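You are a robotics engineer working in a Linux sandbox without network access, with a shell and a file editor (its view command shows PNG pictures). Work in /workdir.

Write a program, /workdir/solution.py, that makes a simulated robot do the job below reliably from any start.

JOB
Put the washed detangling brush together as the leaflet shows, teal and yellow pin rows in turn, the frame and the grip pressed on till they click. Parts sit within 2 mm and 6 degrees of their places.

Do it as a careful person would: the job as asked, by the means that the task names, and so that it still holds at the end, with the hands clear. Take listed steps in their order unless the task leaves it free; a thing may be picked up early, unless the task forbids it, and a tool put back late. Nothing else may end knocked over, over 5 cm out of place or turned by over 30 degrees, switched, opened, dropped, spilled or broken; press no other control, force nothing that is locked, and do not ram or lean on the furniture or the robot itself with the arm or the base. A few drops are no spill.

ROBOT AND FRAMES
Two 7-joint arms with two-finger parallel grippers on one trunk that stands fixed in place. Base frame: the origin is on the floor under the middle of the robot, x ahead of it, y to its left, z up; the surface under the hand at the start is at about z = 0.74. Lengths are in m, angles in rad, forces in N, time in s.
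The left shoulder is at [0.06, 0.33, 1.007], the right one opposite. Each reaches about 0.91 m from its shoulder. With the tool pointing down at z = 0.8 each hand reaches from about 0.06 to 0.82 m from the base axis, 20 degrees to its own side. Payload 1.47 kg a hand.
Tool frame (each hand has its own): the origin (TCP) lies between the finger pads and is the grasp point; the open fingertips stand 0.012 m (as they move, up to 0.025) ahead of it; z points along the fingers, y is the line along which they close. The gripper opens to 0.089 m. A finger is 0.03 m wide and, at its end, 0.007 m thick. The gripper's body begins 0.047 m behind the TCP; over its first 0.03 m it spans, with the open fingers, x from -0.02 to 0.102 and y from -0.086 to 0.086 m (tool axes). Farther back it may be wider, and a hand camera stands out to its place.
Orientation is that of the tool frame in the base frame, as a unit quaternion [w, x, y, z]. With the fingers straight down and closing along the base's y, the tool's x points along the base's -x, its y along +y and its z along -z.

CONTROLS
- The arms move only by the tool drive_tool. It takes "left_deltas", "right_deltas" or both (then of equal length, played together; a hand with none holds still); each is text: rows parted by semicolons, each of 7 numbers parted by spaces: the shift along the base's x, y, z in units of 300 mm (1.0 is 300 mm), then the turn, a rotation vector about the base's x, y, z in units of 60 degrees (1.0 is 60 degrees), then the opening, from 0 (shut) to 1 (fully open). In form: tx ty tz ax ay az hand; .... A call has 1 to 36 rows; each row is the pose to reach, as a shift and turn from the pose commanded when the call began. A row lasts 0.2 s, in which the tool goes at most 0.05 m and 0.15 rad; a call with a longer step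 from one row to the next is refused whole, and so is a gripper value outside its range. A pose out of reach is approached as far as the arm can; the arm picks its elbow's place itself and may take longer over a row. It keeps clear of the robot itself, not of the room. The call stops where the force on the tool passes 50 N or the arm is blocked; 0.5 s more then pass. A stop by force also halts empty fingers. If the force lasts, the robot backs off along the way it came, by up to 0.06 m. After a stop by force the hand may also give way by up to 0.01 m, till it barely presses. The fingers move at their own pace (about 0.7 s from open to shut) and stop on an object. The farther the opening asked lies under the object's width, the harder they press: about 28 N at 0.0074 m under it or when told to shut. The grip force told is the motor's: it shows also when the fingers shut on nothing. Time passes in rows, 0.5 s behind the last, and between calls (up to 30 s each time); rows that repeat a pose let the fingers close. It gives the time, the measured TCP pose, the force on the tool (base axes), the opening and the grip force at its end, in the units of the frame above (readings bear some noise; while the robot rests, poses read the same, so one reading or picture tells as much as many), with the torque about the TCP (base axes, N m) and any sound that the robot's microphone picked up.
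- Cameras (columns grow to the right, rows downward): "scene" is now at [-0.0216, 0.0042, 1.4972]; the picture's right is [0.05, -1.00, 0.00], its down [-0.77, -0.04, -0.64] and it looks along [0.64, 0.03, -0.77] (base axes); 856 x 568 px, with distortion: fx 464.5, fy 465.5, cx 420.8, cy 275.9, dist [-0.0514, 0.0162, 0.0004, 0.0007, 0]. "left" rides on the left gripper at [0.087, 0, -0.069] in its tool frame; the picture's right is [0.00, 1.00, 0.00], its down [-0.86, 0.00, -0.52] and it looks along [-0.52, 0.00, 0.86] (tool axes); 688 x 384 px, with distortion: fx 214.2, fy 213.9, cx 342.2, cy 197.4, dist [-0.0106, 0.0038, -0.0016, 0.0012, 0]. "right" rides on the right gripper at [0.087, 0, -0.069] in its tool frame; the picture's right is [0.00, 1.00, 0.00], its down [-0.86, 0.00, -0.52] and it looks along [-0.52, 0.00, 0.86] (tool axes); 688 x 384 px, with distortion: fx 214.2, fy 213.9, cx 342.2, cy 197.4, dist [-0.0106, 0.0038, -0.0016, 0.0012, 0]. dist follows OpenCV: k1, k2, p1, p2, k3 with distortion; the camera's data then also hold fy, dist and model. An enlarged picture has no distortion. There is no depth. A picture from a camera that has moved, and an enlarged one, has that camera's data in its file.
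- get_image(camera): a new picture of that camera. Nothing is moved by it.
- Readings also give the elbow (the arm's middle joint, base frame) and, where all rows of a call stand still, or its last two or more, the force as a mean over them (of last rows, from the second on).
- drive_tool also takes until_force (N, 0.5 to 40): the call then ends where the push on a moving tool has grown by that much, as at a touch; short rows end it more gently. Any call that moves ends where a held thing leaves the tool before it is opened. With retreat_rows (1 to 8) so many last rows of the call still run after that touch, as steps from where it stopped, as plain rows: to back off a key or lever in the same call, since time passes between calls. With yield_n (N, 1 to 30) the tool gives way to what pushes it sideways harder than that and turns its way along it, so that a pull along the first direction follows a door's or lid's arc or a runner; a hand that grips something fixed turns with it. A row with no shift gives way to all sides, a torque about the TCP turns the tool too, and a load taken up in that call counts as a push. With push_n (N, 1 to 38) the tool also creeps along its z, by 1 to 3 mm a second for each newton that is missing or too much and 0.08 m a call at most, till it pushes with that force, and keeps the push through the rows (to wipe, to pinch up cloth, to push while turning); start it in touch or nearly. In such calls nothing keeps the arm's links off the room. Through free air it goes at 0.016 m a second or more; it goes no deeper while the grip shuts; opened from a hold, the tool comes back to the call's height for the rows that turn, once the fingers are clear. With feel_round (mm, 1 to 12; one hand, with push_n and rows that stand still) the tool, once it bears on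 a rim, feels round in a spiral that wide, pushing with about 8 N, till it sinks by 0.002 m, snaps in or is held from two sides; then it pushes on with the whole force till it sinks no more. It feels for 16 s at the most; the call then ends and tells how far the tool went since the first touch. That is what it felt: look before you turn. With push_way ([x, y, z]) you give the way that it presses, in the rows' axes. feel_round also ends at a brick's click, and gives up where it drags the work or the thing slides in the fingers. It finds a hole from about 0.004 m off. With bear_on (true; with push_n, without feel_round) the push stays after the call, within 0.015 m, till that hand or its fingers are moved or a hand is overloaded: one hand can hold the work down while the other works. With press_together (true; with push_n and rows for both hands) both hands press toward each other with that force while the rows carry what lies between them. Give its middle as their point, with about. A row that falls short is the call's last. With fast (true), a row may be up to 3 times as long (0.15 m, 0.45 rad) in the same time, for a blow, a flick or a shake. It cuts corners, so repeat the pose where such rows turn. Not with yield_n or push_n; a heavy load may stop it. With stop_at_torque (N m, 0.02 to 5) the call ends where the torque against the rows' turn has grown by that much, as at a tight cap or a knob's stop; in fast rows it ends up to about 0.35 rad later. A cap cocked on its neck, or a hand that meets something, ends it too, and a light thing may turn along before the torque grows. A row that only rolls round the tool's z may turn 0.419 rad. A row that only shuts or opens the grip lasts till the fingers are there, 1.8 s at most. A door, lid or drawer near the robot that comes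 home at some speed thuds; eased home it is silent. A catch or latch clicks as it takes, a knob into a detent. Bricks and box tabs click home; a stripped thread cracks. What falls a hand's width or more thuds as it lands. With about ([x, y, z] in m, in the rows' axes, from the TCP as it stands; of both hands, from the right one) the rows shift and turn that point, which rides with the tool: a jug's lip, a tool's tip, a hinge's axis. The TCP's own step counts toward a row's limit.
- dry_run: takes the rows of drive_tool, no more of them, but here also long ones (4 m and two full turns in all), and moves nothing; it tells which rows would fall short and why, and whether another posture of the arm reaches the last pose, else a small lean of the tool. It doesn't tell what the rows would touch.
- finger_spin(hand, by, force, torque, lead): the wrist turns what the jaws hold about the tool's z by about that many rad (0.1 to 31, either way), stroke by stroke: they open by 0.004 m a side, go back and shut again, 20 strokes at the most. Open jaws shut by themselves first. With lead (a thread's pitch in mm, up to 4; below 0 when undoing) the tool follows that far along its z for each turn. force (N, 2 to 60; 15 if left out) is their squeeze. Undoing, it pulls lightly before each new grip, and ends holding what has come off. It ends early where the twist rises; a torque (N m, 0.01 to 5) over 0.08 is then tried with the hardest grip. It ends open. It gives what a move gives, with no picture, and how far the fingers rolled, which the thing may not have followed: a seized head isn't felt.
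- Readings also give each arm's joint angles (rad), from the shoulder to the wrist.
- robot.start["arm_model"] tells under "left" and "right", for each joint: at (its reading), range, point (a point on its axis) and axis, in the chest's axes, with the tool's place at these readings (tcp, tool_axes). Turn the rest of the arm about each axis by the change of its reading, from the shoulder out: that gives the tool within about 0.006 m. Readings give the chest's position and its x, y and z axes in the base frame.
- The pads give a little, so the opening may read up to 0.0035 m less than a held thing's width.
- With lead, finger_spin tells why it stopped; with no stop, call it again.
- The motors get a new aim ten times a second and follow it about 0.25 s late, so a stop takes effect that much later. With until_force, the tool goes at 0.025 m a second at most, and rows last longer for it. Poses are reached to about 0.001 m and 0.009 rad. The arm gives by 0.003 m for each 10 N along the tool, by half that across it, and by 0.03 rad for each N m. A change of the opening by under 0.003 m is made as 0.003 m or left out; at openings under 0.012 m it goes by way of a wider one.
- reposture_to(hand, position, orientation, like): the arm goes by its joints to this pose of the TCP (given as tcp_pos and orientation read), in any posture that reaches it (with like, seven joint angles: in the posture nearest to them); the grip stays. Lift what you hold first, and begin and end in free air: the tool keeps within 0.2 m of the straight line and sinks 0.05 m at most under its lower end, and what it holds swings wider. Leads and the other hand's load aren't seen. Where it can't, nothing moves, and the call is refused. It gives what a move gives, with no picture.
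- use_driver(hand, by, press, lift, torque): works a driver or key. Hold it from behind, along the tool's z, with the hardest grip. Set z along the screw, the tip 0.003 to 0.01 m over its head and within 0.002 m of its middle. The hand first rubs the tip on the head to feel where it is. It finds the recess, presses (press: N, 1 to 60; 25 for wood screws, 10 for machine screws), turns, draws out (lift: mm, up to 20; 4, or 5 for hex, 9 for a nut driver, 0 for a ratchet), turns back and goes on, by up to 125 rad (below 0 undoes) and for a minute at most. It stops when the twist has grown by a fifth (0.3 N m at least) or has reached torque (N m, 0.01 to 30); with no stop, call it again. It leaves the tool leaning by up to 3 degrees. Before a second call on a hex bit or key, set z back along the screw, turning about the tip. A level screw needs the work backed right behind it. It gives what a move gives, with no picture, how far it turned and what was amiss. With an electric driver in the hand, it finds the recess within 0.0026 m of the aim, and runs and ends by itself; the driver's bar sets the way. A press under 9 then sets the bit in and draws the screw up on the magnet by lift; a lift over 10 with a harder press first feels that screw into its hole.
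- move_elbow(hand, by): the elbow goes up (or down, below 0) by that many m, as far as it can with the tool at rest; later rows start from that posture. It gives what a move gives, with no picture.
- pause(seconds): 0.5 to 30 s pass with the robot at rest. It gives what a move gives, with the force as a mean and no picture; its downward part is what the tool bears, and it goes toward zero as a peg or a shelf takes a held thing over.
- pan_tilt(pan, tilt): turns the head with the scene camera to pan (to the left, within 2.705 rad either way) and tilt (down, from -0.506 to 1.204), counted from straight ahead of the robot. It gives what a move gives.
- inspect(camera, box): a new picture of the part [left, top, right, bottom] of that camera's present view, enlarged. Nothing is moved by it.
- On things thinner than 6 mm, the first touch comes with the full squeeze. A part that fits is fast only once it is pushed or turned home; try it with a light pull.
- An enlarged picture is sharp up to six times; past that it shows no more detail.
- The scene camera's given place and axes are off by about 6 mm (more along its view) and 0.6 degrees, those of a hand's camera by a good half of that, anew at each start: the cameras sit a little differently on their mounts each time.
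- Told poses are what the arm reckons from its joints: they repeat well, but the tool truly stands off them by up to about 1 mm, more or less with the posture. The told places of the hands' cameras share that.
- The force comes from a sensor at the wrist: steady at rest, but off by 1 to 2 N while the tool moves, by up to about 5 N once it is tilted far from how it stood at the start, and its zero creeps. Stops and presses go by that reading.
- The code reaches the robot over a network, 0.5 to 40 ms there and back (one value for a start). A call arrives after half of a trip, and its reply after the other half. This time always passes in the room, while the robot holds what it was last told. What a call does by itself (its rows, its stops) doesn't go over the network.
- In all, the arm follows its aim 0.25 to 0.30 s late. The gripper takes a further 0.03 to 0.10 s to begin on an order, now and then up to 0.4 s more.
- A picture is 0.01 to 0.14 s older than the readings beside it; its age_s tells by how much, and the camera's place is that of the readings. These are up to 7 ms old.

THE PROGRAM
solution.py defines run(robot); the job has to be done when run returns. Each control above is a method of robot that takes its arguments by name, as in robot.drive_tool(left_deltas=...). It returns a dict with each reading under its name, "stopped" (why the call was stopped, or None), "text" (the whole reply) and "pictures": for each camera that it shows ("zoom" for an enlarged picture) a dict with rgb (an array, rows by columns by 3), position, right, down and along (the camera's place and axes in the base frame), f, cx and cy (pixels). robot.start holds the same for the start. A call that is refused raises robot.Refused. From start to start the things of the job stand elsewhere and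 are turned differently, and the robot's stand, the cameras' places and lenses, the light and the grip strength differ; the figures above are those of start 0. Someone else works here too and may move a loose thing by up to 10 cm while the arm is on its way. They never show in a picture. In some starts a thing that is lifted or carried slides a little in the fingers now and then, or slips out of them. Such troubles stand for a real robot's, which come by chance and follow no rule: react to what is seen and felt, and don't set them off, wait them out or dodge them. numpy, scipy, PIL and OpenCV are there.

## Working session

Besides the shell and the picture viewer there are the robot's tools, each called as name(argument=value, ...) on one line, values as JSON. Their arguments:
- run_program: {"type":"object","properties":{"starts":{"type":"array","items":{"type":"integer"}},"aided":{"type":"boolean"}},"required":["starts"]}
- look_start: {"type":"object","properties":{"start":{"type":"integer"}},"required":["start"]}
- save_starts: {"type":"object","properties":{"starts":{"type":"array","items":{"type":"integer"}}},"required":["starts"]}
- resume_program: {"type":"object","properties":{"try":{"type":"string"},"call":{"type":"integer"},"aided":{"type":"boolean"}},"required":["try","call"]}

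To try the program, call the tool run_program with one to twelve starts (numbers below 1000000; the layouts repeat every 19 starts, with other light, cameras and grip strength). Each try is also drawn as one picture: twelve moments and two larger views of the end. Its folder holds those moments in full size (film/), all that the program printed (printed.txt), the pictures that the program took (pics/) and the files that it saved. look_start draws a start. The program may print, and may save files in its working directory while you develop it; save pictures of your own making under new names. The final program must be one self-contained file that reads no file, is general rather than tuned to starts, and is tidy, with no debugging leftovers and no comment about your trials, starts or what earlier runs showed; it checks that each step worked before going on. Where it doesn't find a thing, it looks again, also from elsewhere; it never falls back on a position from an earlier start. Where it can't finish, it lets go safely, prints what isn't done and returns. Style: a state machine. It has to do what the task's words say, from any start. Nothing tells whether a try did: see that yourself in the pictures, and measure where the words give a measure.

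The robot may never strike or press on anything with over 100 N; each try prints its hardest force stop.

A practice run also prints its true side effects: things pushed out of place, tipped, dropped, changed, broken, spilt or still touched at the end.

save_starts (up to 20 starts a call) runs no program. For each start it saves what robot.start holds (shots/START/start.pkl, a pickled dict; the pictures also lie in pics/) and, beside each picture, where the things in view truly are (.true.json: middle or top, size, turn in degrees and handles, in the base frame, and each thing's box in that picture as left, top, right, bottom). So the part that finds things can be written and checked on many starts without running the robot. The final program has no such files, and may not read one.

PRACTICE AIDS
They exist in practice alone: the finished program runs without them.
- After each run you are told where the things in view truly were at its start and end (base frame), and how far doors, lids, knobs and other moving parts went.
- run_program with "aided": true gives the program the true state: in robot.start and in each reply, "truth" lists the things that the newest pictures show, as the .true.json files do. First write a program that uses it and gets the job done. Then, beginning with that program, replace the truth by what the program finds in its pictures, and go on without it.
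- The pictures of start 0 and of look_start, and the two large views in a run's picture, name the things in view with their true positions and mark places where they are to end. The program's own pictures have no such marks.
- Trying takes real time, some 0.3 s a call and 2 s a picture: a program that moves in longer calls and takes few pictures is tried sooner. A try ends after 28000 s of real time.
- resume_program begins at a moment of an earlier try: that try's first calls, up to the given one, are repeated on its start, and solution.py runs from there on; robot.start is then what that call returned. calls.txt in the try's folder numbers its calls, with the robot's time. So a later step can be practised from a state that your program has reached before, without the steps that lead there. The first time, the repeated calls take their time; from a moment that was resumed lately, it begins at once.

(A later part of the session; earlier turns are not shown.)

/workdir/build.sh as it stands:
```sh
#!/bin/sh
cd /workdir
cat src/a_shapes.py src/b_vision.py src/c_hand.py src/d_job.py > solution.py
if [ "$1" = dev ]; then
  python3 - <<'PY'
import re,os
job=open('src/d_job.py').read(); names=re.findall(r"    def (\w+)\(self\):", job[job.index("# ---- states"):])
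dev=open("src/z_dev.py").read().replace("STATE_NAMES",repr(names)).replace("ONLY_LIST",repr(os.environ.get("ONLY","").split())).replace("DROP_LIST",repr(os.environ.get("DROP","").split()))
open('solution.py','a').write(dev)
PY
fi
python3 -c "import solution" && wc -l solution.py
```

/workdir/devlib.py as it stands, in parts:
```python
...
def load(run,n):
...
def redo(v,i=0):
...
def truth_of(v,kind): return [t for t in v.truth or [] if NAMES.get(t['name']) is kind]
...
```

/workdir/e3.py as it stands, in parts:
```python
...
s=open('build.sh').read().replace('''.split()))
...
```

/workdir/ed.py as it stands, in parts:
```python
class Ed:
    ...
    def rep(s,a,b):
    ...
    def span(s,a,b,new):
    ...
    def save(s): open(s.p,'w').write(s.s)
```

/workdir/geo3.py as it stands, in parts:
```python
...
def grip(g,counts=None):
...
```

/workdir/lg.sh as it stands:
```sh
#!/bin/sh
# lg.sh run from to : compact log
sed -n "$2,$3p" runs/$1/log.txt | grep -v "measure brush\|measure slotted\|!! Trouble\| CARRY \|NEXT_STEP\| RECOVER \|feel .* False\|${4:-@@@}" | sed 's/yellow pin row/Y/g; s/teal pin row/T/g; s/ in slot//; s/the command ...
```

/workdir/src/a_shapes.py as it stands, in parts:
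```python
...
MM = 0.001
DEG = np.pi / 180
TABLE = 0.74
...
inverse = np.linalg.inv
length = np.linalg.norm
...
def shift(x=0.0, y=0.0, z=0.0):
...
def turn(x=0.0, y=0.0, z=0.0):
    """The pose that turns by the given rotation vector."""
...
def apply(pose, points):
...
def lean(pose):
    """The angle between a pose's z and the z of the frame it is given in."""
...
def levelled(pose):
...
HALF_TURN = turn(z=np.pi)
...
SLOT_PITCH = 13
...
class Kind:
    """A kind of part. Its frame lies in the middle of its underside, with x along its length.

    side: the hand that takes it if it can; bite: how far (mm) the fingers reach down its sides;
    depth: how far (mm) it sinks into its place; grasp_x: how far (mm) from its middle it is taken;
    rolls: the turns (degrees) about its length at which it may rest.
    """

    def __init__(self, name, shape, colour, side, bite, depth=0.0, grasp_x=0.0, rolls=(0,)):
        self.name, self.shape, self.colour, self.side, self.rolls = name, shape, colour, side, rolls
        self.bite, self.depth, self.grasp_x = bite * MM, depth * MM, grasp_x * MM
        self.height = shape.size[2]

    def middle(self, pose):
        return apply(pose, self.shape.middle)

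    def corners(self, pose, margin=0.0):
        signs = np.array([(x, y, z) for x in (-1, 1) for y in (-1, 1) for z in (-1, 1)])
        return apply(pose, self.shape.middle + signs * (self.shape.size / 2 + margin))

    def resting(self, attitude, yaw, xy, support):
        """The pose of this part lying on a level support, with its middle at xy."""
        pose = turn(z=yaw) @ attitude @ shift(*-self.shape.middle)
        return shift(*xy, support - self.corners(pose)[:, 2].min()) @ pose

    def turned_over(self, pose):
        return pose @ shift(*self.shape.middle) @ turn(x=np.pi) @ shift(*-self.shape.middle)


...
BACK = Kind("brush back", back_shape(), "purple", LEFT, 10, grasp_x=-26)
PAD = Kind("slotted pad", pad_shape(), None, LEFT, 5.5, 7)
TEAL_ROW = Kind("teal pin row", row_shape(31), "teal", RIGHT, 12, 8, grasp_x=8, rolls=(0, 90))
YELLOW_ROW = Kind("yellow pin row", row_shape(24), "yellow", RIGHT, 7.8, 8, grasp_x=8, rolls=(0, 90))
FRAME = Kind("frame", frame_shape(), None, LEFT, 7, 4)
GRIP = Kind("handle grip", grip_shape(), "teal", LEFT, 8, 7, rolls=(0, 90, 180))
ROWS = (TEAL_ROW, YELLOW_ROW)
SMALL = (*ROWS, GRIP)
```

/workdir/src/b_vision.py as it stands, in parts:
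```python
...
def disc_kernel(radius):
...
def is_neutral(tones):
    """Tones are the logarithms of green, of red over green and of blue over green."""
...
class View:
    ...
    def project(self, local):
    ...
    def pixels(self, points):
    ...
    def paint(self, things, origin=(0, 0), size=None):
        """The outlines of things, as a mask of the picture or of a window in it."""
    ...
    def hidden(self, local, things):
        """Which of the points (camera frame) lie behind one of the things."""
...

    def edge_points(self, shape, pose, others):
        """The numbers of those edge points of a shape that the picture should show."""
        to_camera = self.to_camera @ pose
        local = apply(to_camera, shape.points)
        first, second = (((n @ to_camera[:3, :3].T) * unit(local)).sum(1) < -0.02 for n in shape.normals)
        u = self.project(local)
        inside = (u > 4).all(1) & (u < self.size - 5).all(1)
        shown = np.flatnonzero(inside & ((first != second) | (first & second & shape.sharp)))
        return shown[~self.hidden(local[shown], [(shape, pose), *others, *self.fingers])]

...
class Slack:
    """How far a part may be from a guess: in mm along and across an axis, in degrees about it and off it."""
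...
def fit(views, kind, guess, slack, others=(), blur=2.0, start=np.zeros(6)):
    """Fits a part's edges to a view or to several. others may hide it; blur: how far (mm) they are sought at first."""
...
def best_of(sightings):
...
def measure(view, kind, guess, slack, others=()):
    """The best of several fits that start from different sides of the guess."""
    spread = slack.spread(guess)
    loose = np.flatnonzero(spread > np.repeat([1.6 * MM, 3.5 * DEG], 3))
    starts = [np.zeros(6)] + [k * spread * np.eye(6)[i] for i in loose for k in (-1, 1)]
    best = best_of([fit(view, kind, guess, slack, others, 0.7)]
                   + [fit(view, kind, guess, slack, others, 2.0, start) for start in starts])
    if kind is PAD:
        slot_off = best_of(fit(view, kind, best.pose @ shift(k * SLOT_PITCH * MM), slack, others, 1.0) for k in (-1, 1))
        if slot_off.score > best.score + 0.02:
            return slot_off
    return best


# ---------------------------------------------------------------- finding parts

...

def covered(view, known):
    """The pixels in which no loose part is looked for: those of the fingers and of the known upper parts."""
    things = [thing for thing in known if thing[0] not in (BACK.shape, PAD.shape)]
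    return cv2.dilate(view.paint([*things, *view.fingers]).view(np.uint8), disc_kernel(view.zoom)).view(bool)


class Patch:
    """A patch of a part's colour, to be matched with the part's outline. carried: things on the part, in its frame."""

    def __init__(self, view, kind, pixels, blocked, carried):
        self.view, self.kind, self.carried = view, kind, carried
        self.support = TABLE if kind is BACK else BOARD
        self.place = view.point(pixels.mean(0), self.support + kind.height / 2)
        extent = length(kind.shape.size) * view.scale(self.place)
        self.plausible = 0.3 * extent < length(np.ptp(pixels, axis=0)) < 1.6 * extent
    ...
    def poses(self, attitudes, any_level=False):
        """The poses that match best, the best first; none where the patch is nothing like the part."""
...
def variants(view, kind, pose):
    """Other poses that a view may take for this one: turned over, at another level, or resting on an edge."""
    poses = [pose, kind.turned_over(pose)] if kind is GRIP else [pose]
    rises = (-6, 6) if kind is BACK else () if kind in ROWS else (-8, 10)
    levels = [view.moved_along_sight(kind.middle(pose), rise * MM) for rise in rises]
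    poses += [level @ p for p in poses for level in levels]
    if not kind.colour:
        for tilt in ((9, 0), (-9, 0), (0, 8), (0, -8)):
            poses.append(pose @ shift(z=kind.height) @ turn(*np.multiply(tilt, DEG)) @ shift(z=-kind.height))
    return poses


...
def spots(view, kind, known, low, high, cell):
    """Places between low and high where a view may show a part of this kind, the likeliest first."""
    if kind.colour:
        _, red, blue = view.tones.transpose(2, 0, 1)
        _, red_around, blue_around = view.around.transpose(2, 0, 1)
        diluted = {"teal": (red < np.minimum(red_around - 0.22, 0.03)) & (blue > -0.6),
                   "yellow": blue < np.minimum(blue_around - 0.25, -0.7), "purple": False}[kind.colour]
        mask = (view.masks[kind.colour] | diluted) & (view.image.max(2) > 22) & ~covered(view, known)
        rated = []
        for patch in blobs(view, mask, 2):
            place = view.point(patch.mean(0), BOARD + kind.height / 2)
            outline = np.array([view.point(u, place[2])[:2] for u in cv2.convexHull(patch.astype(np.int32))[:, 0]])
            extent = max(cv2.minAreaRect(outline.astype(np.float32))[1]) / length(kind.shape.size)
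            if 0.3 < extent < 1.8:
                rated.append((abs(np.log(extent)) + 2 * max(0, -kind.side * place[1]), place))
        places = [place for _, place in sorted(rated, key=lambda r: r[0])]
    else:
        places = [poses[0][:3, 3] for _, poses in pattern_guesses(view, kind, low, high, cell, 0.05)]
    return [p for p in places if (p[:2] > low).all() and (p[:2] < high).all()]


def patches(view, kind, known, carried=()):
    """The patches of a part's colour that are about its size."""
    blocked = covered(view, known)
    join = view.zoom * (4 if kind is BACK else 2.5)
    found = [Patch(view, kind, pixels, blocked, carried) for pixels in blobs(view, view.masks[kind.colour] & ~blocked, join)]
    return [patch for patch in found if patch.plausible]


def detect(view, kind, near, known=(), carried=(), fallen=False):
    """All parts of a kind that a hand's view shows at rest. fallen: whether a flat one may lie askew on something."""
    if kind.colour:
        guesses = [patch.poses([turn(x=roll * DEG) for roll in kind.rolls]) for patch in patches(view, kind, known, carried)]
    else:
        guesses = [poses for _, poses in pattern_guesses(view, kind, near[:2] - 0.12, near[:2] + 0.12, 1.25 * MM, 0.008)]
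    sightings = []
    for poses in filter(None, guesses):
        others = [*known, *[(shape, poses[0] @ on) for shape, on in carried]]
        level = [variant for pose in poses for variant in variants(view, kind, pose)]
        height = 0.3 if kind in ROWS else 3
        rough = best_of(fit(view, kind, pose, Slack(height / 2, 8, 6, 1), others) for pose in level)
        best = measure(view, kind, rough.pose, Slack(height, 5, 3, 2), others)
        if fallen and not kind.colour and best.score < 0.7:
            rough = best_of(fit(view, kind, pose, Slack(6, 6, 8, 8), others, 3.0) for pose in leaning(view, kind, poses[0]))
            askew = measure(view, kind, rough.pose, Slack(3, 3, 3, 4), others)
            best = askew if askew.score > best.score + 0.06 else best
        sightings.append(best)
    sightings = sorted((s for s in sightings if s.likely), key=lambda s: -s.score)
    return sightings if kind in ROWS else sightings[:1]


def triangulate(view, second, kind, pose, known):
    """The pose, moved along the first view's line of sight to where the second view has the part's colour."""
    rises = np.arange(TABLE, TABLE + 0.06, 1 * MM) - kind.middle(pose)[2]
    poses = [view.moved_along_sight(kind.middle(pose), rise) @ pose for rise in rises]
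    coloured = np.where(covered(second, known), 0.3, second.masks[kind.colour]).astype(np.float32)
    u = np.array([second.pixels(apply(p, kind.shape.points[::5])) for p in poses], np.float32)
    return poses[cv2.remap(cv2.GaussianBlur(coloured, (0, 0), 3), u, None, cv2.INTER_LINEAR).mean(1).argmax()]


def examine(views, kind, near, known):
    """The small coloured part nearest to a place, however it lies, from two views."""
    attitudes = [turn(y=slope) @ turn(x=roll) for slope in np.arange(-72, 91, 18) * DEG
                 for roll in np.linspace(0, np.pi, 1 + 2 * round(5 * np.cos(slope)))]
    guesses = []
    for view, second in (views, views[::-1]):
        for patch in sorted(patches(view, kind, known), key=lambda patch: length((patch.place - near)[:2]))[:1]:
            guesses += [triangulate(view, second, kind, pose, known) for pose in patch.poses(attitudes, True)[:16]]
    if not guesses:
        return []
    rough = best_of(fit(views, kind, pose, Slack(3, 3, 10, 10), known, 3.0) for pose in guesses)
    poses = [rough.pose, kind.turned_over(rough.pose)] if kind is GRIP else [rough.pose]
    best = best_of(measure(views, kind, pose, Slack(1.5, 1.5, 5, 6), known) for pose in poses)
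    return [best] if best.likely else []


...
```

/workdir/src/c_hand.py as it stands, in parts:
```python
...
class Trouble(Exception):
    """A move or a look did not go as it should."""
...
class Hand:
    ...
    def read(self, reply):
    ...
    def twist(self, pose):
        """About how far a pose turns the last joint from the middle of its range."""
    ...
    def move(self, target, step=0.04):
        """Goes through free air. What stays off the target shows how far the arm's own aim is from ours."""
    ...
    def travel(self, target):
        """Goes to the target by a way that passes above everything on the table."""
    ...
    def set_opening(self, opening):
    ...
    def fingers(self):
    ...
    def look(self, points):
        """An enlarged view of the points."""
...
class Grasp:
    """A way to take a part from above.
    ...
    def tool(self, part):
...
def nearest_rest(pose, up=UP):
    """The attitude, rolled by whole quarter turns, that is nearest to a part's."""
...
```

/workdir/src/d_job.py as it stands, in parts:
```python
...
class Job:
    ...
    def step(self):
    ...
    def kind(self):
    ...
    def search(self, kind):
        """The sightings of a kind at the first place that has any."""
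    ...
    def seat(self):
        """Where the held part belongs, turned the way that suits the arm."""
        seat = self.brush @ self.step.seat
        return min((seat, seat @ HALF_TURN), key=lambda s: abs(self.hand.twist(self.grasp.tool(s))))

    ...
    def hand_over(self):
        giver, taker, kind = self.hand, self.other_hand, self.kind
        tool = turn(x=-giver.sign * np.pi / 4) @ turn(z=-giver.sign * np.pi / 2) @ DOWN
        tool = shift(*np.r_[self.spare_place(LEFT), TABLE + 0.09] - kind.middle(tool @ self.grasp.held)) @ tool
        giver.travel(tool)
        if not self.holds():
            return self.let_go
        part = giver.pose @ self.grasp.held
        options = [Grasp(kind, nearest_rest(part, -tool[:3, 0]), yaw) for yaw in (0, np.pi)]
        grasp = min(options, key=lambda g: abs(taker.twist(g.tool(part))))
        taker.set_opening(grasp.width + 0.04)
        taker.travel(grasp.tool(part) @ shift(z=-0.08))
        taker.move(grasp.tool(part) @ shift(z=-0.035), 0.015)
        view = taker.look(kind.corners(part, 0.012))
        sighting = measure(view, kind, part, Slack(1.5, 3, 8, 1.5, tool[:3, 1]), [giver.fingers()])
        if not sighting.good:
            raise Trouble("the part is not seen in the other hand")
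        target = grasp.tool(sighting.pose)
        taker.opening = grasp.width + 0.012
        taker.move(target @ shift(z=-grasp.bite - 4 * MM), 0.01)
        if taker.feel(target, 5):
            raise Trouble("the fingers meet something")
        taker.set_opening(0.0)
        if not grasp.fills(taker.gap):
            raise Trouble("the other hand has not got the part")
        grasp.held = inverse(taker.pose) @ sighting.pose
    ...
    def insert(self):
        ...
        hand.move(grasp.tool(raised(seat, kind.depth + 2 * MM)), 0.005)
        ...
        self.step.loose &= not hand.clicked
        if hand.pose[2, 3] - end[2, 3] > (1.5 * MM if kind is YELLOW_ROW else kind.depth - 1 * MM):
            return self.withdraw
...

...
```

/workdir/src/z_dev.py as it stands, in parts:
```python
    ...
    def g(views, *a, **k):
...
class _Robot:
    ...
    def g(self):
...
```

```bash
cd /workdir && sed -n 90,160p runs/024_start26/log.txt | grep -v "feel.*False\|CARRY" | sed 's/  */ /g; s/\[ /[/g' | cut -c1-105 | awk '!s[substr($0,1,22)]++'
```

```text
 v40 detect frame [442.5 73.4 752.4] y130.5 l7.5 s0.63 c1.00 err [6.5 -7.6 -0.6] tilt 9
 grasp left upright w60 room 4.0 pitch 0 held [0. 0. 22.8] awk 0.0 way 0 hold 7.0
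 v41 measure frame [442.6 73.6 752.4] y130.6 l8.0 s0.57 c1.00 err [6.6 -7.4 -0.6] tilt 9
 254 c156 ALIGN [frame pressed on] try 4 left gap 60.0
 v42 measure frame [376.2 -0.7 796.8] y89.5 l0.9 s0.59 c1.00 err [0.2 -9.7 0.8] tilt 1
 v42 measure brush back [376.3 53.2 747.7] y89.8 l0.2 s0.55 c0.81 err [1.3 0.2 -0.3] tilt 0
 v43 measure frame [375.5 0.7 768.5] y89.7 l0.7 s0.60 c1.00 err [0.5 -9.3 0.5] tilt 0
 v43 measure brush back [375.9 53.5 747.1] y89.8 l0.1 s0.68 c0.90 err [0.9 0.5 -0.9] tilt 0
 261 c163 INSERT [frame pressed on] try 4 left gap 60.0
 feel left 8N -> True short [0.4 -0.9 6.6] gap 60.0
 264 c165 WITHDRAW [frame pressed on] try 4 left gap 60.0
 266 c166 ALIGN [frame pressed on] try 5 left gap 60.0
 v44 measure frame [376.4 0.6 797. ] y89.6 l0.6 s0.63 c1.00 err [0.4 -9.4 -0. ] tilt 0
 v44 measure brush back [375.9 53.5 747.1] y89.7 l0.1 s0.64 c0.89 err [0.9 0.5 -0.9] tilt 0
 v45 measure frame [376.5 -1.3 768.4] y89.7 l0.1 s0.65 c1.00 err [0.5 -9.3 0.4] tilt 0
 v45 measure brush back [375.8 53.6 746.3] y89.7 l0.2 s0.70 c0.92 err [0.8 0.6 -1.7] tilt 0
 271 c172 INSERT [frame pressed on] try 5 left gap 60.0
 274 c174 WITHDRAW [frame pressed on] try 5 left gap 60.0
 275 c175 LAY_DOWN [frame pressed on] try 5 left gap 60.0
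 feel left 4N -> True short [0.5 -0.3 8.7] gap 60.0
 287 c181 FIND [frame pressed on] try 6 left gap 80.4
 v47 detect frame [365.7 279.8 744.1] y-0.2 l0.4 s0.90 c1.00 err [0.7 0.8 -0.9] tilt 0
 289 c185 PICK [frame pressed on] try 6 left gap 88.8
 v48 detect frame [365.7 279.5 744.5] y-0.2 l0.6 s0.83 c1.00 err [0.7 0.5 -0.5] tilt 0
 v49 measure frame [365.4 279.7 744.5] y-0.2 l0.4 s0.85 c1.00 err [0.4 0.7 -0.5] tilt 0
 307 c193 ALIGN [frame pressed on] try 6 left gap 60.0
 v50 measure frame [375.6 0.6 795. ] y-89.8 l1.7 s0.53 c1.00 err [0.6 0.6 3. ] tilt 0
 v50 measure brush back [376.3 53. 747.4] y89.8 l0.3 s0.58 c0.90 err [0.3 -0. -0.6] tilt 0
 v51 measure frame [375.6 -1.1 770.9] y-89.5 l2.1 s0.51 c1.00 err [-0.4 -0.1 2.9] tilt 1
 v51 measure brush back [376. 53.6 745.4] y89.8 l0.4 s0.73 c1.00 err [-0. 0.6 -2.6] tilt 0
 316 c200 INSERT [frame pressed on] try 6 left gap 60.0
 319 c202 WITHDRAW [frame pressed on] try 6 left gap 60.0
 320 c203 ALIGN [frame pressed on] try 7 left gap 60.0
 v52 measure frame [375.9 0. 795. ] y-90.4 l0.7 s0.84 c1.00 err [0.9 0. 0. ] tilt 1
 v52 measure brush back [376.7 52.2 748.5] y89.5 l0.7 s0.68 c0.93 err [0.7 0.2 0.5] tilt 0
 v53 measure frame [376.1 -1.2 769.6] y-90.4 l0.8 s0.83 c1.00 err [0.1 0.8 0.6] tilt 1
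 v53 measure brush back [376.5 53.4 746.5] y89.5 l0.1 s0.69 c1.00 err [0.5 1.4 -1.5] tilt 0
 326 c208 INSERT [frame pressed on] try 7 left gap 60.0
 332 c213 CHECK [frame pressed on] try 7 left gap 72.1
 v54 measure brush back [377.2 52.3 746.9] y89.3 l0.0 s0.53 c0.76 err [0.2 0.3 -1.1] tilt 0
 v54 measure frame [376.8 -0.9 760.9] y89.5 l0.9 s0.83 c1.00 err [0.8 0.1 -0.1] tilt 0
 336 c217 PRESS [frame pressed on] try 7 left gap 88.8
 >> heard: snap
 349 c223 CHECK [frame pressed on] try 7 left gap 46.4
 v55 measure brush back [375.4 50.9 747.1] y89.4 l0.0 s0.64 c0.87 err [0.4 -0.1 -0.9] tilt 0
 v55 measure frame [375.2 -2.8 760.1] y89.7 l0.9 s0.89 c1.00 err [0.2 0.2 0.1] tilt 0
```

```bash
cd /workdir && ./lg.sh 024_start20 160 177; sed -n 128,141p runs/024_start26/log.txt | sed 's/  */ /g; s/\[ /[/g' | cut -c1-105; python3 - <<'E'
import cv2,glob
ims=[cv2.imread('/workdir/runs/024_start20/ov/%03d.jpg'%n) for n in (76,77)]+[cv2.imread('/workdir/runs/024_start23/ov/%03d.jpg'%n) for n in (101,102)]
import numpy as np
ims=[cv2.resize(i,(480,int(i.shape[0]*480/i.shape[1]))) for i in ims]
h=max(i.shape[0] for i in ims); S=np.zeros((2*h,960,3),np.uint8)
for k,i in enumerate(ims): S[k//2*h:k//2*h+i.shape[0],k%2*480:k%2*480+480]=i
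cv2.imwrite('/workdir/pics/a.png',S)
E
```

```text
 v65 detect handle grip [713.9 381.5 755.8] y30.9 l178.5 s0.87 c0.96 err [-0.1 2.5 0.8] tilt 90
 grasp L passable w69 room 9.0 pitch 0 held [0.2 -0. 9. ] awk 4.4 way 0 hold 9.7
 v66 measure handle grip [714.4 380.9 754.7] y30.8 l178.1 s0.81 c0.98 err [0.4 1.9 -0.3] tilt 90
 383 c256 HAND_OVER [grip pressed in] try 0 L gap 69.2
 v67 measure handle grip [348.1 284.5 824.9] y-0.2 l140.7 s0.56 c0.93 err [-1.9 5.5 -6.1] tilt 45
 408 c270 LAY_DOWN [grip pressed in] try 0 R gap 14.0
 feel R 4N -> True short [0.2 0.1 2.3] gap 13.6
 424 c277 FIND [grip pressed in] try 1 R gap 33.2
 v70 examine handle grip [350.7 -168.2 747.4] y-1.3 l0.7 s0.82 c1.00 err [1.7 -0.2 -0.6] tilt 0
 451 c291 PICK [grip pressed in] try 1 L gap 88.3
 grasp R upright w14 room 9.0 pitch 0 held [0. 0. 33.] awk 0.0 way 0 hold 5.0
 v71 measure handle grip [349. -167.6 747.5] y-1.2 l0.6 s0.83 c1.00 err [-0. 0.4 -0.5] tilt 0
 feel left 6N -> False short [0.6 -0.3 -0.1] gap 78.0
 307 c193 CARRY [frame pressed on] try 6 left gap 60.0
 307 c193 ALIGN [frame pressed on] try 6 left gap 60.0
 feel left 7N -> False short [0.3 -0. -0.2] gap 60.0
 v50 measure frame [375.6 0.6 795. ] y-89.8 l1.7 s0.53 c1.00 err [0.6 0.6 3. ] tilt 0
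 v50 measure frame [376. 0.7 792.7] y-90.2 l0.7 s0.86 c1.00 err [1. 0.7 0.7] tilt 0
 v50 measure brush back [376.3 53. 747.4] y89.8 l0.3 s0.58 c0.90 err [0.3 -0. -0.6] tilt 0
 feel left 7N -> False short [0.2 -0.2 0.3] gap 60.0
 v51 measure frame [375.6 -1.1 770.9] y-89.5 l2.1 s0.51 c1.00 err [-0.4 -0.1 2.9] tilt 1
 v51 measure frame [376.1 -0.9 768.6] y-90.1 l0.2 s0.82 c1.00 err [0.1 0.1 0.6] tilt 1
 v51 measure brush back [376. 53.6 745.4] y89.8 l0.4 s0.73 c1.00 err [-0. 0.6 -2.6] tilt 0
 316 c200 INSERT [frame pressed on] try 6 left gap 60.0
 feel left 8N -> True short [0.2 -0.9 6.1] gap 60.0
 319 c202 WITHDRAW [frame pressed on] try 6 left gap 60.0
```

View /workdir/pics/a.png

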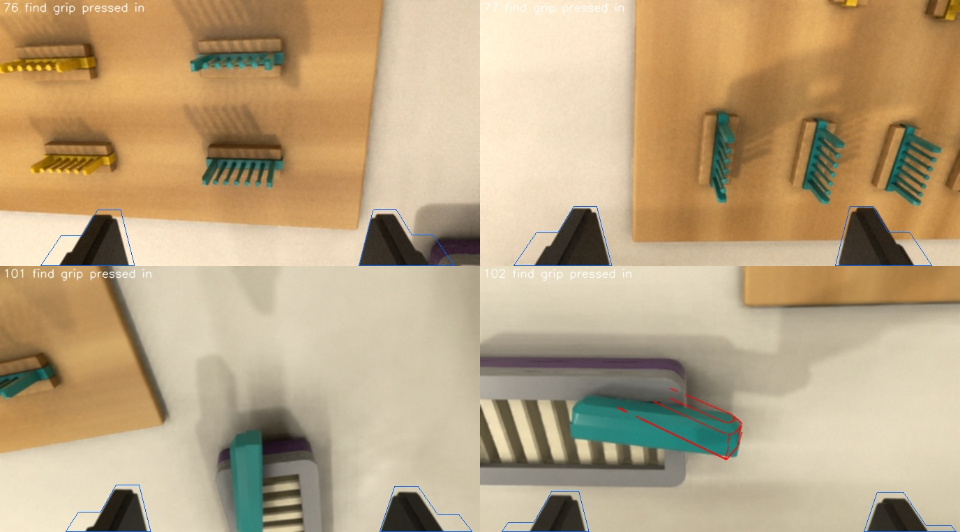

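```bash
cd /workdir
grep -h " WITHDRAW " runs/019*/log.txt runs/021*/log.txt runs/023*/log.txt runs/018*/log.txt | sed 's/.*WITHDRAW \[\([a-z]*\).*/\1/' | sort | uniq -c
cat > t13.py <<'E'
from devlib import *
import re
for f in sorted(glob.glob('runs/0[12][0-9]_*/log.txt')):
    if int(f[5:8])<17: continue
    L=open(f).read()
    for m in re.finditer(r'HAND_OVER \[grip.*\n(?:.*>>.*\n)*\s+v(\d+) measure',L):
        n=int(m[1]); v=load('/workdir/'+f[:-7]+'ov/%03d.pkl'%n,n); name,a,k=v.calls[0]; kind,part,slack,others=a
        mid=shift(*kind.shape.middle)
        S=[measure(v,kind,part@mid@turn(x=r*DEG)@inverse(mid),slack,others) for r in (0,90,180,270)]
        t=truth_of(v,kind)[0]
        print(f[5:16],n,' '.join('%.2f(%.1f)'%(s.score,length(kind.middle(s.pose)-t['centre'])*1e3) for s in S))
E
python3 t13.py
```

```text
      1 frame
      3 teal
      4 yellow
018_start2/ 97 0.61(10.0) 0.48(3.9) 0.52(10.7) 0.76(1.4)
019_start11 85 0.77(0.8) 0.55(10.1) 0.51(3.3) 0.48(7.6)
019_start13 87 0.73(1.3) 0.43(2.4) 0.50(4.3) 0.39(1.8)
019_start14 85 0.73(1.8) 0.55(9.1) 0.50(4.3) 0.42(1.2)
019_start16 110 0.72(3.1) 0.53(11.9) 0.50(5.3) 0.43(2.4)
019_start18 94 0.73(1.9) 0.53(10.7) 0.50(4.0) 0.43(8.8)
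019_start6/ 86 0.65(2.8) 0.40(2.4) 0.49(4.3) 0.41(0.8)
023_start10 44 0.75(2.0) 0.68(11.6) 0.42(3.2) 0.42(1.7)
023_start13 54 0.74(2.0) 0.44(2.6) 0.51(4.2) 0.42(2.0)
023_start18 44 0.75(2.4) 0.53(11.2) 0.60(4.5) 0.48(2.5)
023_start3/ 53 0.75(2.3) 0.63(11.8) 0.55(2.7) 0.43(1.4)
024_start20 67 0.52(8.5) 0.49(4.3) 0.40(1.9) 0.69(1.2)
024_start21 69 0.73(2.2) 0.60(12.4) 0.50(4.0) 0.43(1.0)
024_start23 94 0.53(8.3) 0.49(5.0) 0.41(2.9) 0.77(2.5)
024_start23 138 0.75(2.5) 0.57(9.2) 0.34(7.1) 0.47(1.3)
024_start24 48 0.78(3.4) 0.55(12.7) 0.59(4.5) 0.43(2.1)
024_start24 67 0.76(3.4) 0.41(1.7) 0.57(7.6) 0.43(2.3)
024_start26 61 0.73(2.0) 0.55(12.7) 0.51(4.3) 0.42(2.1)
024_start27 49 0.77(1.3) 0.55(9.5) 0.56(2.7) 0.43(2.7)
024_start27 55 0.75(2.1) 0.54(10.2) 0.50(4.7) 0.43(3.4)
```

```bash
cd /workdir && mkdir -p bak/024 && cp src/*.py bak/024/ && cat ed.py && cat > e2.py <<'E'
from ed import Ed
a=Ed('a_shapes.py')
a.rep('''    rolls: the turns (degrees) about its length at which it may rest.
    """

    def __init__(self, name, shape, colour, side, bite, depth=0.0, grasp_x=0.0, rolls=(0,)):
        self.name, self.shape, self.colour, self.side, self.rolls = name, shape, colour, side, rolls
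''','''    repeats: the shifts (mm) that lay many of its edges on others of its edges.
    """

    def __init__(self, name, shape, colour, side, bite, depth=0.0, grasp_x=0.0, repeats=()):
        self.name, self.shape, self.colour, self.side = name, shape, colour, side
        self.repeats = np.multiply(repeats, MM)
''')
a.rep('''    def turned_over(self, pose):
        return pose @ shift(*self.shape.middle) @ turn(x=np.pi) @ shift(*-self.shape.middle)
''','''    def rolled(self, pose, degrees):
        """The pose turned about the part's length."""
        return pose @ shift(*self.shape.middle) @ turn(x=degrees * DEG) @ shift(*-self.shape.middle)
''')
a.rep('LEFT, 5.5, 7)','LEFT, 5.5, 7, repeats=[(SLOT_PITCH, 0)])').rep('RIGHT, 12, 8, grasp_x=8, rolls=(0, 90))','RIGHT, 12, 8, grasp_x=8)').rep('RIGHT, 7.8, 8, grasp_x=8, rolls=(0, 90))','RIGHT, 7.8, 8, grasp_x=8)')
a.rep('LEFT, 7, 4)','LEFT, 7, 4, repeats=[(9.8, 0), (0, 11.1)])').rep('LEFT, 8, 7, rolls=(0, 90, 180))','LEFT, 8, 7)')
a.save()
b=Ed('b_vision.py')
b.span('    if kind is PAD:\n        slot_off','    return best\n\n\n# ----','''    for repeat in kind.repeats:
        other = best_of(fit(view, kind, best.pose @ shift(*k * repeat), slack, others, 1.0) for k in (-1, 1))
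        best = other if other.score > best.score + 0.02 else best
''')
b.span('def covered(view, known):','class Patch','''def covered(view, kind, known):
    """The pixels that tell nothing of a loose part: where fingers or upper parts hide it, or have its colour."""
    def outline(things):
        return cv2.dilate(view.paint(things).view(np.uint8), disc_kernel(view.zoom)).view(bool)

    upper = [thing for thing in known if thing[0] not in (BACK.shape, PAD.shape)]
    alike = [thing for thing in upper if any(k.shape is thing[0] and k.colour == kind.colour for k in SMALL)]
    return outline(alike + view.fingers) | (outline(upper) & ~view.masks[kind.colour])


''')
b.rep('~covered(view, known)','~covered(view, kind, known)').rep('blocked = covered(view, known)','blocked = covered(view, kind, known)').rep('covered(second, known)','covered(second, kind, known)')
b.rep('poses = [pose, kind.turned_over(pose)] if kind is GRIP else [pose]','poses = [pose, kind.rolled(pose, 180)] if kind is GRIP and lean(pose) > 45 * DEG else [pose]')
b.rep('''        guesses = [patch.poses([turn(x=roll * DEG) for roll in kind.rolls]) for patch in patches(view, kind, known, carried)]
''','''        attitudes = [np.eye(4)] + [turn(x=np.pi / 2)] * (kind in SMALL)
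        guesses = [patch.poses(attitudes) for patch in patches(view, kind, known, carried)]
''')
b.rep('poses = [rough.pose, kind.turned_over(rough.pose)] if kind is GRIP else [rough.pose]','poses = [kind.rolled(rough.pose, roll) for roll in ((0, 90, 180, 270) if kind is GRIP else (0,))]')
b.save()
d=Ed('d_job.py')
d.span('''        part = giver.pose @ self.grasp.held
        options''','''        target = grasp.tool(sighting.pose)''','''
        def taking(pose):
            options = [Grasp(kind, nearest_rest(pose, -tool[:3, 0]), yaw) for yaw in (0, np.pi)]
            return min(options, key=lambda g: abs(taker.twist(g.tool(pose))))

        part = giver.pose @ self.grasp.held
        grasp = taking(part)
        taker.set_opening(grasp.width + 0.04)
        taker.travel(grasp.tool(part) @ shift(z=-0.08))
        taker.move(grasp.tool(part) @ shift(z=-0.035), 0.015)
        view = taker.look(kind.corners(part, 0.012))
        slack = Slack(1.5, 3, 8, 1.5, tool[:3, 1])
        sighting = best_of(measure(view, kind, kind.rolled(part, roll), slack, [giver.fingers()])
                           for roll in ((0, 90, 180, 270) if kind is GRIP else (0,)))
        if not sighting.good:
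            raise Trouble("the part is not seen in the other hand")
        grasp = taking(sighting.pose)
''')
d.save()
E
python3 e2.py && ./build.sh && cat > t14.py <<'E'
from devlib import *
import re
for f in sorted(glob.glob('runs/0[12][0-9]_*/log.txt')):
    if int(f[5:8])<17: continue
    L=open(f).read(); out=[]
    for m in list(re.finditer(r'v(\d+) detect handle grip \[.* l([\d.]+) s',L))[:2]:
        n=int(m[1]); v=load('/workdir/'+f[:-7]+'ov/%03d.pkl'%n,n); r,_=redo(v)
        out.append('%s>%s'%(m[2].split('.')[0],'%.0f s%.2f'%(lean(r[0].pose)/DEG,r[0].score) if r else None))
    if out: print(f[5:16],*out,end=' | ')
E
python3 t14.py; python3 t12.py 024_start23:102,106,108,111,113,132
```

```text
class Ed:
    def __init__(s,name): s.p='/workdir/src/'+name; s.s=open(s.p).read()
    def rep(s,a,b):
        assert s.s.count(a)==1,(s.s.count(a),a); s.s=s.s.replace(a,b); return s
    def span(s,a,b,new):
        assert s.s.count(a)==1,(s.s.count(a),a); i=s.s.index(a); j=s.s.index(b,i+1) if b else len(s.s); s.s=s.s[:i]+new+s.s[j:]; return s
    def save(s): open(s.p,'w').write(s.s)
1653 solution.py
018_start2/ 90>91 s0.74 178>92 s0.91 | 019_start11 90>90 s0.82 90>90 s0.93 | 019_start13 89>89 s0.70 92>92 s0.82 | 019_start14 91>92 s0.63 90>90 s0.89 | 019_start16 90>91 s0.80 90>91 s0.90 | 019_start18 92>93 s0.90 91>91 s0.90 | 019_start6/ 89>90 s0.68 90>91 s0.88 | 023_start10 98>98 s0.77 89>90 s0.88 | 023_start13 89>89 s0.70 90>91 s0.87 | 023_start18 92>93 s0.90 90>90 s0.91 | 023_start3/ 95>95 s0.88 90>91 s0.91 | 024_start20 91>92 s0.82 178>92 s0.87 | 024_start21 90>90 s0.63 92>93 s0.89 | 024_start23 90>91 s0.90 178>93 s0.88 | 024_start24 90>91 s0.79 90>91 s0.91 | 024_start26 91>92 s0.66 93>94 s0.75 | 024_start27 90>90 s0.79 90>90 s0.90 | 23 102 hand l90 s0.83 c1.00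 err [1.1 0.2 0.2] tilt 90 12s
23 106 hand none near 137 tilt 90 12s
23 108 hand none near 177 tilt 90 11s
23 111 hand none near 178 tilt 90 11s
23 113 hand none near 223 tilt 90 9s
23 132 hand l90 s0.84 c1.00 err [1.2 0.5 0.2] tilt 90 11s
```

```bash
cd /workdir && sed -n '200,204p' runs/024_start26/calls.txt | cut -c1-150; cat > solution.py <<'E'
def run(robot):
    s=robot.start; print(s["left_tcp_pos"], s["left_force"])
    r=robot.drive_tool(left_deltas=";".join(["0 0 0 0 0 0 0"]*3), push_n=10, feel_round=2)
    print(r["left_tcp_pos"], r["left_force"], r["t"]-s["t"], [l for l in r["text"].split("\n") if not l.startswith(("left_","right_","chest","head"))])
E
```

```text
200 315.9 s inspect
201 317.6 s drive_tool
202 319.3 s drive_tool
203 320.4 s drive_tool
204 321.5 s drive_tool
```

resume_program(try="024_start26", call=202, aided=true)

```text
start 26: the program ran to its end; ended at 336 s after 1 calls; force stops 0; side effects: detangler frame is still touched; picture: runs/025_start26/film.png
truly, at the start (base frame, m): brush back middle [0.631, 0.075, 0.748], turned 51.0 degrees; slotted pad middle [0.449, 0.297, 0.752], turned 23.0 degrees; long pin row middle [0.512, -0.103, 0.763], turned -94.0 degrees; short pin row middle [0.612, -0.111, 0.76], turned -94.0 degrees; long pin row middle [0.508, -0.158, 0.763], turned -94.0 degrees; short pin row middle [0.607, -0.166, 0.76], turned -94.0 degrees; long pin row middle [0.503, -0.213, 0.763], turned -94.0 degrees; short pin row middle [0.603, -0.22, 0.76], turned -94.0 degrees; long pin row middle [0.499, -0.268, 0.763], turned -94.0 degrees; grey frame middle [0.625, 0.319, 0.759], turned -92.0 degrees; handle grip middle [0.738, 0.35, 0.755], turned 120.0 degrees; parts board middle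 [0.595, -0.2, 0.747], turned -94.0 degrees; parts board middle [0.616, 0.349, 0.747], turned -92.0 degrees
truly, at the end (base frame, m): brush back middle [0.376, 0.05, 0.747], turned 89.0 degrees; slotted pad middle [0.375, -0.004, 0.753], turned -91.0 degrees; long pin row middle [0.512, -0.103, 0.763], turned -94.0 degrees; short pin row middle [0.612, -0.111, 0.76], turned -94.0 degrees; long pin row middle [0.508, -0.158, 0.763], turned -94.0 degrees; short pin row middle [0.607, -0.166, 0.76], turned -94.0 degrees; long pin row middle [0.503, -0.213, 0.763], turned -94.0 degrees; short pin row middle [0.603, -0.22, 0.76], turned -94.0 degrees; long pin row middle [0.499, -0.268, 0.763], turned -94.0 degrees; grey frame middle [0.375, -0.004, 0.761], turned 89.0 degrees; parts board middle [0.595, -0.2, 0.747], turned -94.0 degrees; parts board middle [0.616, 0.349, 0.747], turned -92.0 degrees
[0.3759, -0.0029, 0.7831] [0.4, 0.0, 1.3]
[0.375, -0.0048, 0.7828] [1.6, 0.7, 6.7] 17.099999999999966 ['t: 336.4', "left joints allow a turn about the tool's z of: [2.269, -4.538]", 'the left tool went since the first touch: [-0.0014, -0.0013, -0.0001]']
```

```bash
cd /workdir && cat > e2.py <<'E'
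from ed import Ed
d=Ed('d_job.py')
d.rep('''        seat = self.brush @ self.step.seat
        return min((seat, seat @ HALF_TURN)''','''        seat = levelled(self.brush @ self.step.seat)
        seat[2, 3] = TABLE + self.step.seat[2, 3]
        return min((seat, seat @ HALF_TURN)''')
d.rep('else kind.depth - 1 * MM)','else kind.depth - 1.4 * MM)')
d.save()
E
python3 e2.py; ./lg.sh 024_start24 122 150 | head -24;  ./lg.sh 024_start21 58 86 | head -20
```

```text
 318 c200 LET_GO [grip pressed in] try 1 R gap 0.0
 320 c202 FIND [grip pressed in] try 2 R gap 4.0
 v52 examine handle grip [351.7 101.8 746.8] y-74.6 l90.8 s0.84 c0.98 err [0.7 -0.2 -0.2] tilt 90
 336 c214 PICK [grip pressed in] try 2 L gap 88.3
 grasp L passable w69 room 1.5 pitch 0 held [8. 0. 15.5] awk 0.0 way 39 hold 9.9
 336 c214 NUDGE [grip pressed in] try 2 L gap 88.3
 feel L 4N -> True short [0.4 -0.2 19.5] gap 0.0
 359 c222 FIND [grip pressed in] try 3 L gap 0.0
 v56 examine handle grip [347.5 119.5 746.5] y-74.6 l90.8 s0.85 c1.00 err [0.5 -0.5 -0.5] tilt 90
 370 c233 PICK [grip pressed in] try 3 L gap 88.7
 grasp L passable w69 room 4.0 pitch 0 held [8. -0. 15.5] awk 0.0 way 10 hold 9.9
 370 c233 NUDGE [grip pressed in] try 3 L gap 88.7
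 feel L 4N -> True short [-0.3 0.2 19.8] gap 0.0
 393 c241 FIND [grip pressed in] try 4 L gap 0.0
 v60 examine handle grip [343.5 137.8 746.5] y-74.5 l90.8 s0.86 c1.00 err [0.5 -0.2 -0.5] tilt 90
 404 c252 PICK [grip pressed in] try 4 L gap 88.7
 grasp L passable w69 room 4.0 pitch 0 held [8. 0. 11.2] awk 0.0 way 5 hold 14.2
 v61 measure handle grip [343.4 137.9 746.8] y-74.5 l91.2 s0.90 c0.99 err [0.4 -0.1 -0.2] tilt 90
 feel L 6N -> True short [0.7 -0.9 13. ] gap 77.2
 420 c257 PICK [grip pressed in] try 5 L gap 76.9
 grasp L other w16 room 1.5 pitch 0 held [-0. -8. 21.7] awk 0.0 way 0 hold 7.1
 v62 measure handle grip [343.6 138. 746.9] y-74.5 l91.2 s0.92 c0.73 err [0.6 -0. -0.1] tilt 90
 432 c265 LAY_DOWN [grip pressed in] try 5 L gap 16.1
 feel L 4N -> True short [0.2 0.4 8.4] gap 16.1
 167 c112 FIND [frame pressed on] try 2 L gap 4.0
 v33 detect frame: none
 v36 detect frame: none
 v38 detect frame: none
 v40 detect frame: none
 v42 detect frame [232.6 203.6 781.6] y91.6 l32.5 s0.68 c1.00 err [-119.4 220.6 27.6] tilt 20
 218 c134 PICK [frame pressed on] try 2 L gap 88.8
 grasp L upright w60 room 9.0 pitch 0 held [0. 0. 22.8] awk 10.5 way 0 hold 7.0
 >> L hand out of reach, approached as far as the arm can: row 12 (row 12: joint 2, 4 at its end (1 is at the shoul
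 >> L hand out of reach, approached as far as the arm can: row 1 (row 1: joint 2, 4 at its end (1 is at the shoulde
 >> L hand out of reach, approached as far as the arm can: row 1 (row 1: joint 2, 4 at its end (1 is at the shoulde
 !! OutOfReach the L hand does not get there
 230 c138 FIND [frame pressed on] try 3 L gap 88.8
 v46 detect frame: none
 v48 detect frame: none
 v50 detect frame: none
 v52 detect frame [347. -16.1 750.6] y104.0 l20.3 s0.69 c1.00 err [-5. 0.9 -3.4] tilt 20
 264 c154 PICK [frame pressed on] try 3 L gap 88.8
 grasp L upright w60 room 9.0 pitch 12 held [-1.1 0. 25.8] awk 2.3 way 0 hold 6.9
 v53 detect frame [368.4 75.4 770. ] y90.2 l2.5 s0.54 c1.00 err [16.4 92.4 16. ] tilt 20
```

```bash
cd /workdir && python3 - <<'E'
import cv2,numpy as np
ims=[cv2.imread('/workdir/runs/024_start21/ov/%03d.jpg'%n) for n in (33,36,42,52,53,57)]
ims=[cv2.resize(i,(400,int(i.shape[0]*400/i.shape[1]))) for i in ims]
h=max(i.shape[0] for i in ims); S=np.zeros((2*h,1200,3),np.uint8)
for k,i in enumerate(ims): S[k//3*h:k//3*h+i.shape[0],k%3*400:k%3*400+400]=i
cv2.imwrite('/workdir/pics/a.png',S)
E
./lg.sh 024_start21 78 92 | head
```

```text
 264 c154 PICK [frame pressed on] try 3 L gap 88.8
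 grasp L upright w60 room 9.0 pitch 12 held [-1.1 0. 25.8] awk 2.3 way 0 hold 6.9
 v53 detect frame [368.4 75.4 770. ] y90.2 l2.5 s0.54 c1.00 err [16.4 92.4 16. ] tilt 20
 grasp L upright w60 room 9.0 pitch 0 held [0. 0. 22.8] awk 0.0 way 0 hold 7.0
 272 c157 PICK [frame pressed on] try 4 L gap 88.8
 grasp L upright w60 room 9.0 pitch 0 held [0. 0. 22.8] awk 0.0 way 0 hold 7.0
 v54 detect frame: none
 280 c161 FIND [frame pressed on] try 5 L gap 88.8
 v57 detect frame [362.7 -14.6 759.3] y110.2 l19.9 s0.61 c1.00 err [10.7 2.4 5.3] tilt 20
 287 c166 PICK [frame pressed on] try 5 L gap 88.8
```

View /workdir/pics/a.png

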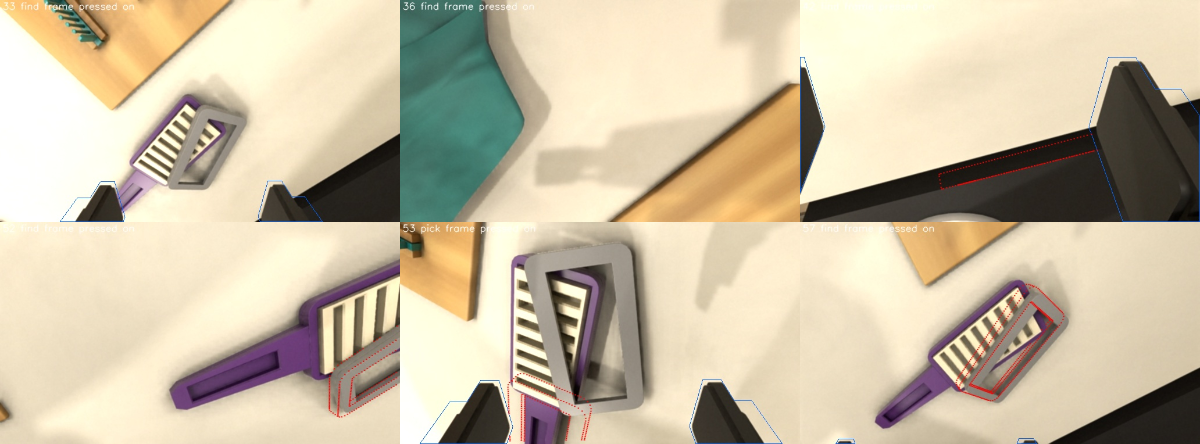

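```bash
cd /workdir && cat > e2.py <<'E'
from ed import Ed
b=Ed('b_vision.py')
b.rep('''    def edge_points(self''','''    def shows(self, shape, pose):
        """Whether most of a thing is in the picture and not behind the fingers."""
        local = apply(self.to_camera @ pose, shape.skin)
        u = self.project(local)
        return np.mean((u > 0).all(1) & (u < self.size).all(1) & ~self.hidden(local, self.fingers)) > 0.7

    def edge_points(self''')
b.rep('sightings = sorted((s for s in sightings if s.likely), key=lambda s: -s.score)','''sightings = [s for s in sightings if s.likely and (kind.colour or view.shows(kind.shape, s.pose))]
    sightings.sort(key=lambda s: -s.score)''')
b.save()
E
python3 e2.py; cat > t15.py <<'E'
from devlib import *
import re
out=[]
for f in sorted(glob.glob('runs/0[12][0-9]_*/log.txt')):
    if int(f[5:8])<19: continue
    for m in re.finditer(r'v(\d+) detect (frame|slotted pad) \[([^\]]*)\] y([-\d.]+) .* s([\d.]+) c.* err \[([^\]]*)\]',open(f).read()):
        n=int(m[1]); v=load('/workdir/'+f[:-7]+'ov/%03d.pkl'%n,n); kind=FRAME if m[2]=='frame' else PAD
        pose=shift(*np.array(m[3].split(),float)*MM)@turn(z=float(m[4])*DEG)@shift(*-kind.shape.middle)
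        local = apply(v.to_camera @ pose, kind.shape.skin); u=v.project(local)
        sh=np.mean((u > 0).all(1) & (u < v.size).all(1) & ~v.hidden(local, v.fingers)); e=length(np.array(m[6].split(),float))
        if sh<0.9 or e>4: print(f[5:16],n,m[2][:5],'share %.2f s %s err %.0f'%(sh,m[5],e))
E
python3 t15.py;  DROP="row" ONLY="back pad row" ./build.sh dev
```

```text
019_start18 20 slott share 1.00 s 0.73 err 5
024_start21 42 frame share 0.86 s 0.68 err 252
024_start21 52 frame share 0.46 s 0.69 err 6
024_start21 53 frame share 0.50 s 0.54 err 95
024_start21 57 frame share 1.00 s 0.61 err 12
024_start23 52 frame share 0.88 s 0.71 err 407
024_start23 53 frame share 0.37 s 0.56 err 490
024_start23 60 frame share 0.94 s 0.52 err 21
024_start23 68 frame share 0.94 s 0.50 err 21
024_start23 72 frame share 1.00 s 0.73 err 11
024_start23 73 frame share 1.00 s 0.58 err 10
024_start26 37 frame share 1.00 s 0.76 err 7
024_start26 38 frame share 0.89 s 0.53 err 50
024_start26 40 frame share 1.00 s 0.63 err 10
1825 solution.py
```

```bash
cd /workdir && cat > t16.py <<'E'
from devlib import *
import re
seen=set()
for f in sorted(glob.glob('runs/0[12][0-9]_*/log.txt')):
    if int(f[5:8])<17: continue
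    ms=list(re.finditer(r'v(\d+) detect frame \[([^\]]*)\] y([-\d.]+) l([\d.]+) s([\d.]+) c.* err \[([^\]]*)\]',open(f).read()))
    for m in ms[:1]:
        st=f.split('start')[1].split('/')[0]
        if st in seen: continue
        seen.add(st)
        n=int(m[1]); v=load('/workdir/'+f[:-7]+'ov/%03d.pkl'%n,n); kind=FRAME
        pose=shift(*np.array(m[2].split(),float)*MM)@turn(z=float(m[3])*DEG)@shift(*-kind.shape.middle)
        top=np.array([(x,y,9) for x in np.linspace(-45,45,20) for y in (-24.5,24.5)])*MM
        u=v.pixels(apply(pose,top)).round().astype(int); u=u[(u>=0).all(1)&(u<v.size).all(1)]
        ft=np.median(v.tones[u[:,1],u[:,0]],0)
        # table tone from the last calibration view of the left hand
        L=open(f).read(); k=int(re.search(r'CALIBRATE.*\n\s+v(\d+)',L)[1]); w=load('/workdir/'+f[:-7]+'ov/%03d.pkl'%k,k)
        g=w.tones[...,0]; nt=is_neutral(w.tones)&(g>np.median(g)); tt=np.median(w.tones[nt],0)
        print(st,ft.round(2),(ft-tt).round(2),end=' | ')
E
python3 t16.py
```

```text
2 [ 4.67  0.1  -0.06] [-0.33  0.    0.05] | 4 [ 4.72  0.07 -0.09] [-0.5  -0.    0.04] | 5 [ 4.66  0.08 -0.09] [-0.39 -0.01  0.05] | 6 [ 4.74  0.05 -0.07] [-0.4  -0.    0.05] | 11 [ 4.62  0.14 -0.11] [-0.36 -0.    0.05] | 13 [ 4.77  0.13 -0.1 ] [-0.39 -0.01  0.06] | 14 [ 4.86  0.08 -0.04] [-0.24 -0.01  0.06] | 16 [ 4.77  0.09 -0.05] [-0.6  -0.02  0.07] | 18 [ 4.87  0.05 -0.07] [-0.52 -0.01  0.05] | 10 [ 4.7   0.03 -0.03] [-0.42 -0.02  0.06] | 3 [ 5.03  0.06 -0.06] [-0.26 -0.02  0.05] | 20 [ 4.76  0.08 -0.08] [-0.38 -0.01  0.04] | 21 [ 4.69  0.06 -0.08] [-0.48 -0.01  0.05] | 23 [ 4.58  0.05 -0.07] [-0.49  0.    0.05] | 24 [ 4.68  0.05 -0.08] [-0.56 -0.01  0.05] | 26 [ 4.69  0.09 -0.05] [-0.39 -0.01  0.05] | 27 [ 4.95  0.03 -0.05] [-0.33 -0.02  0.06] | 
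```

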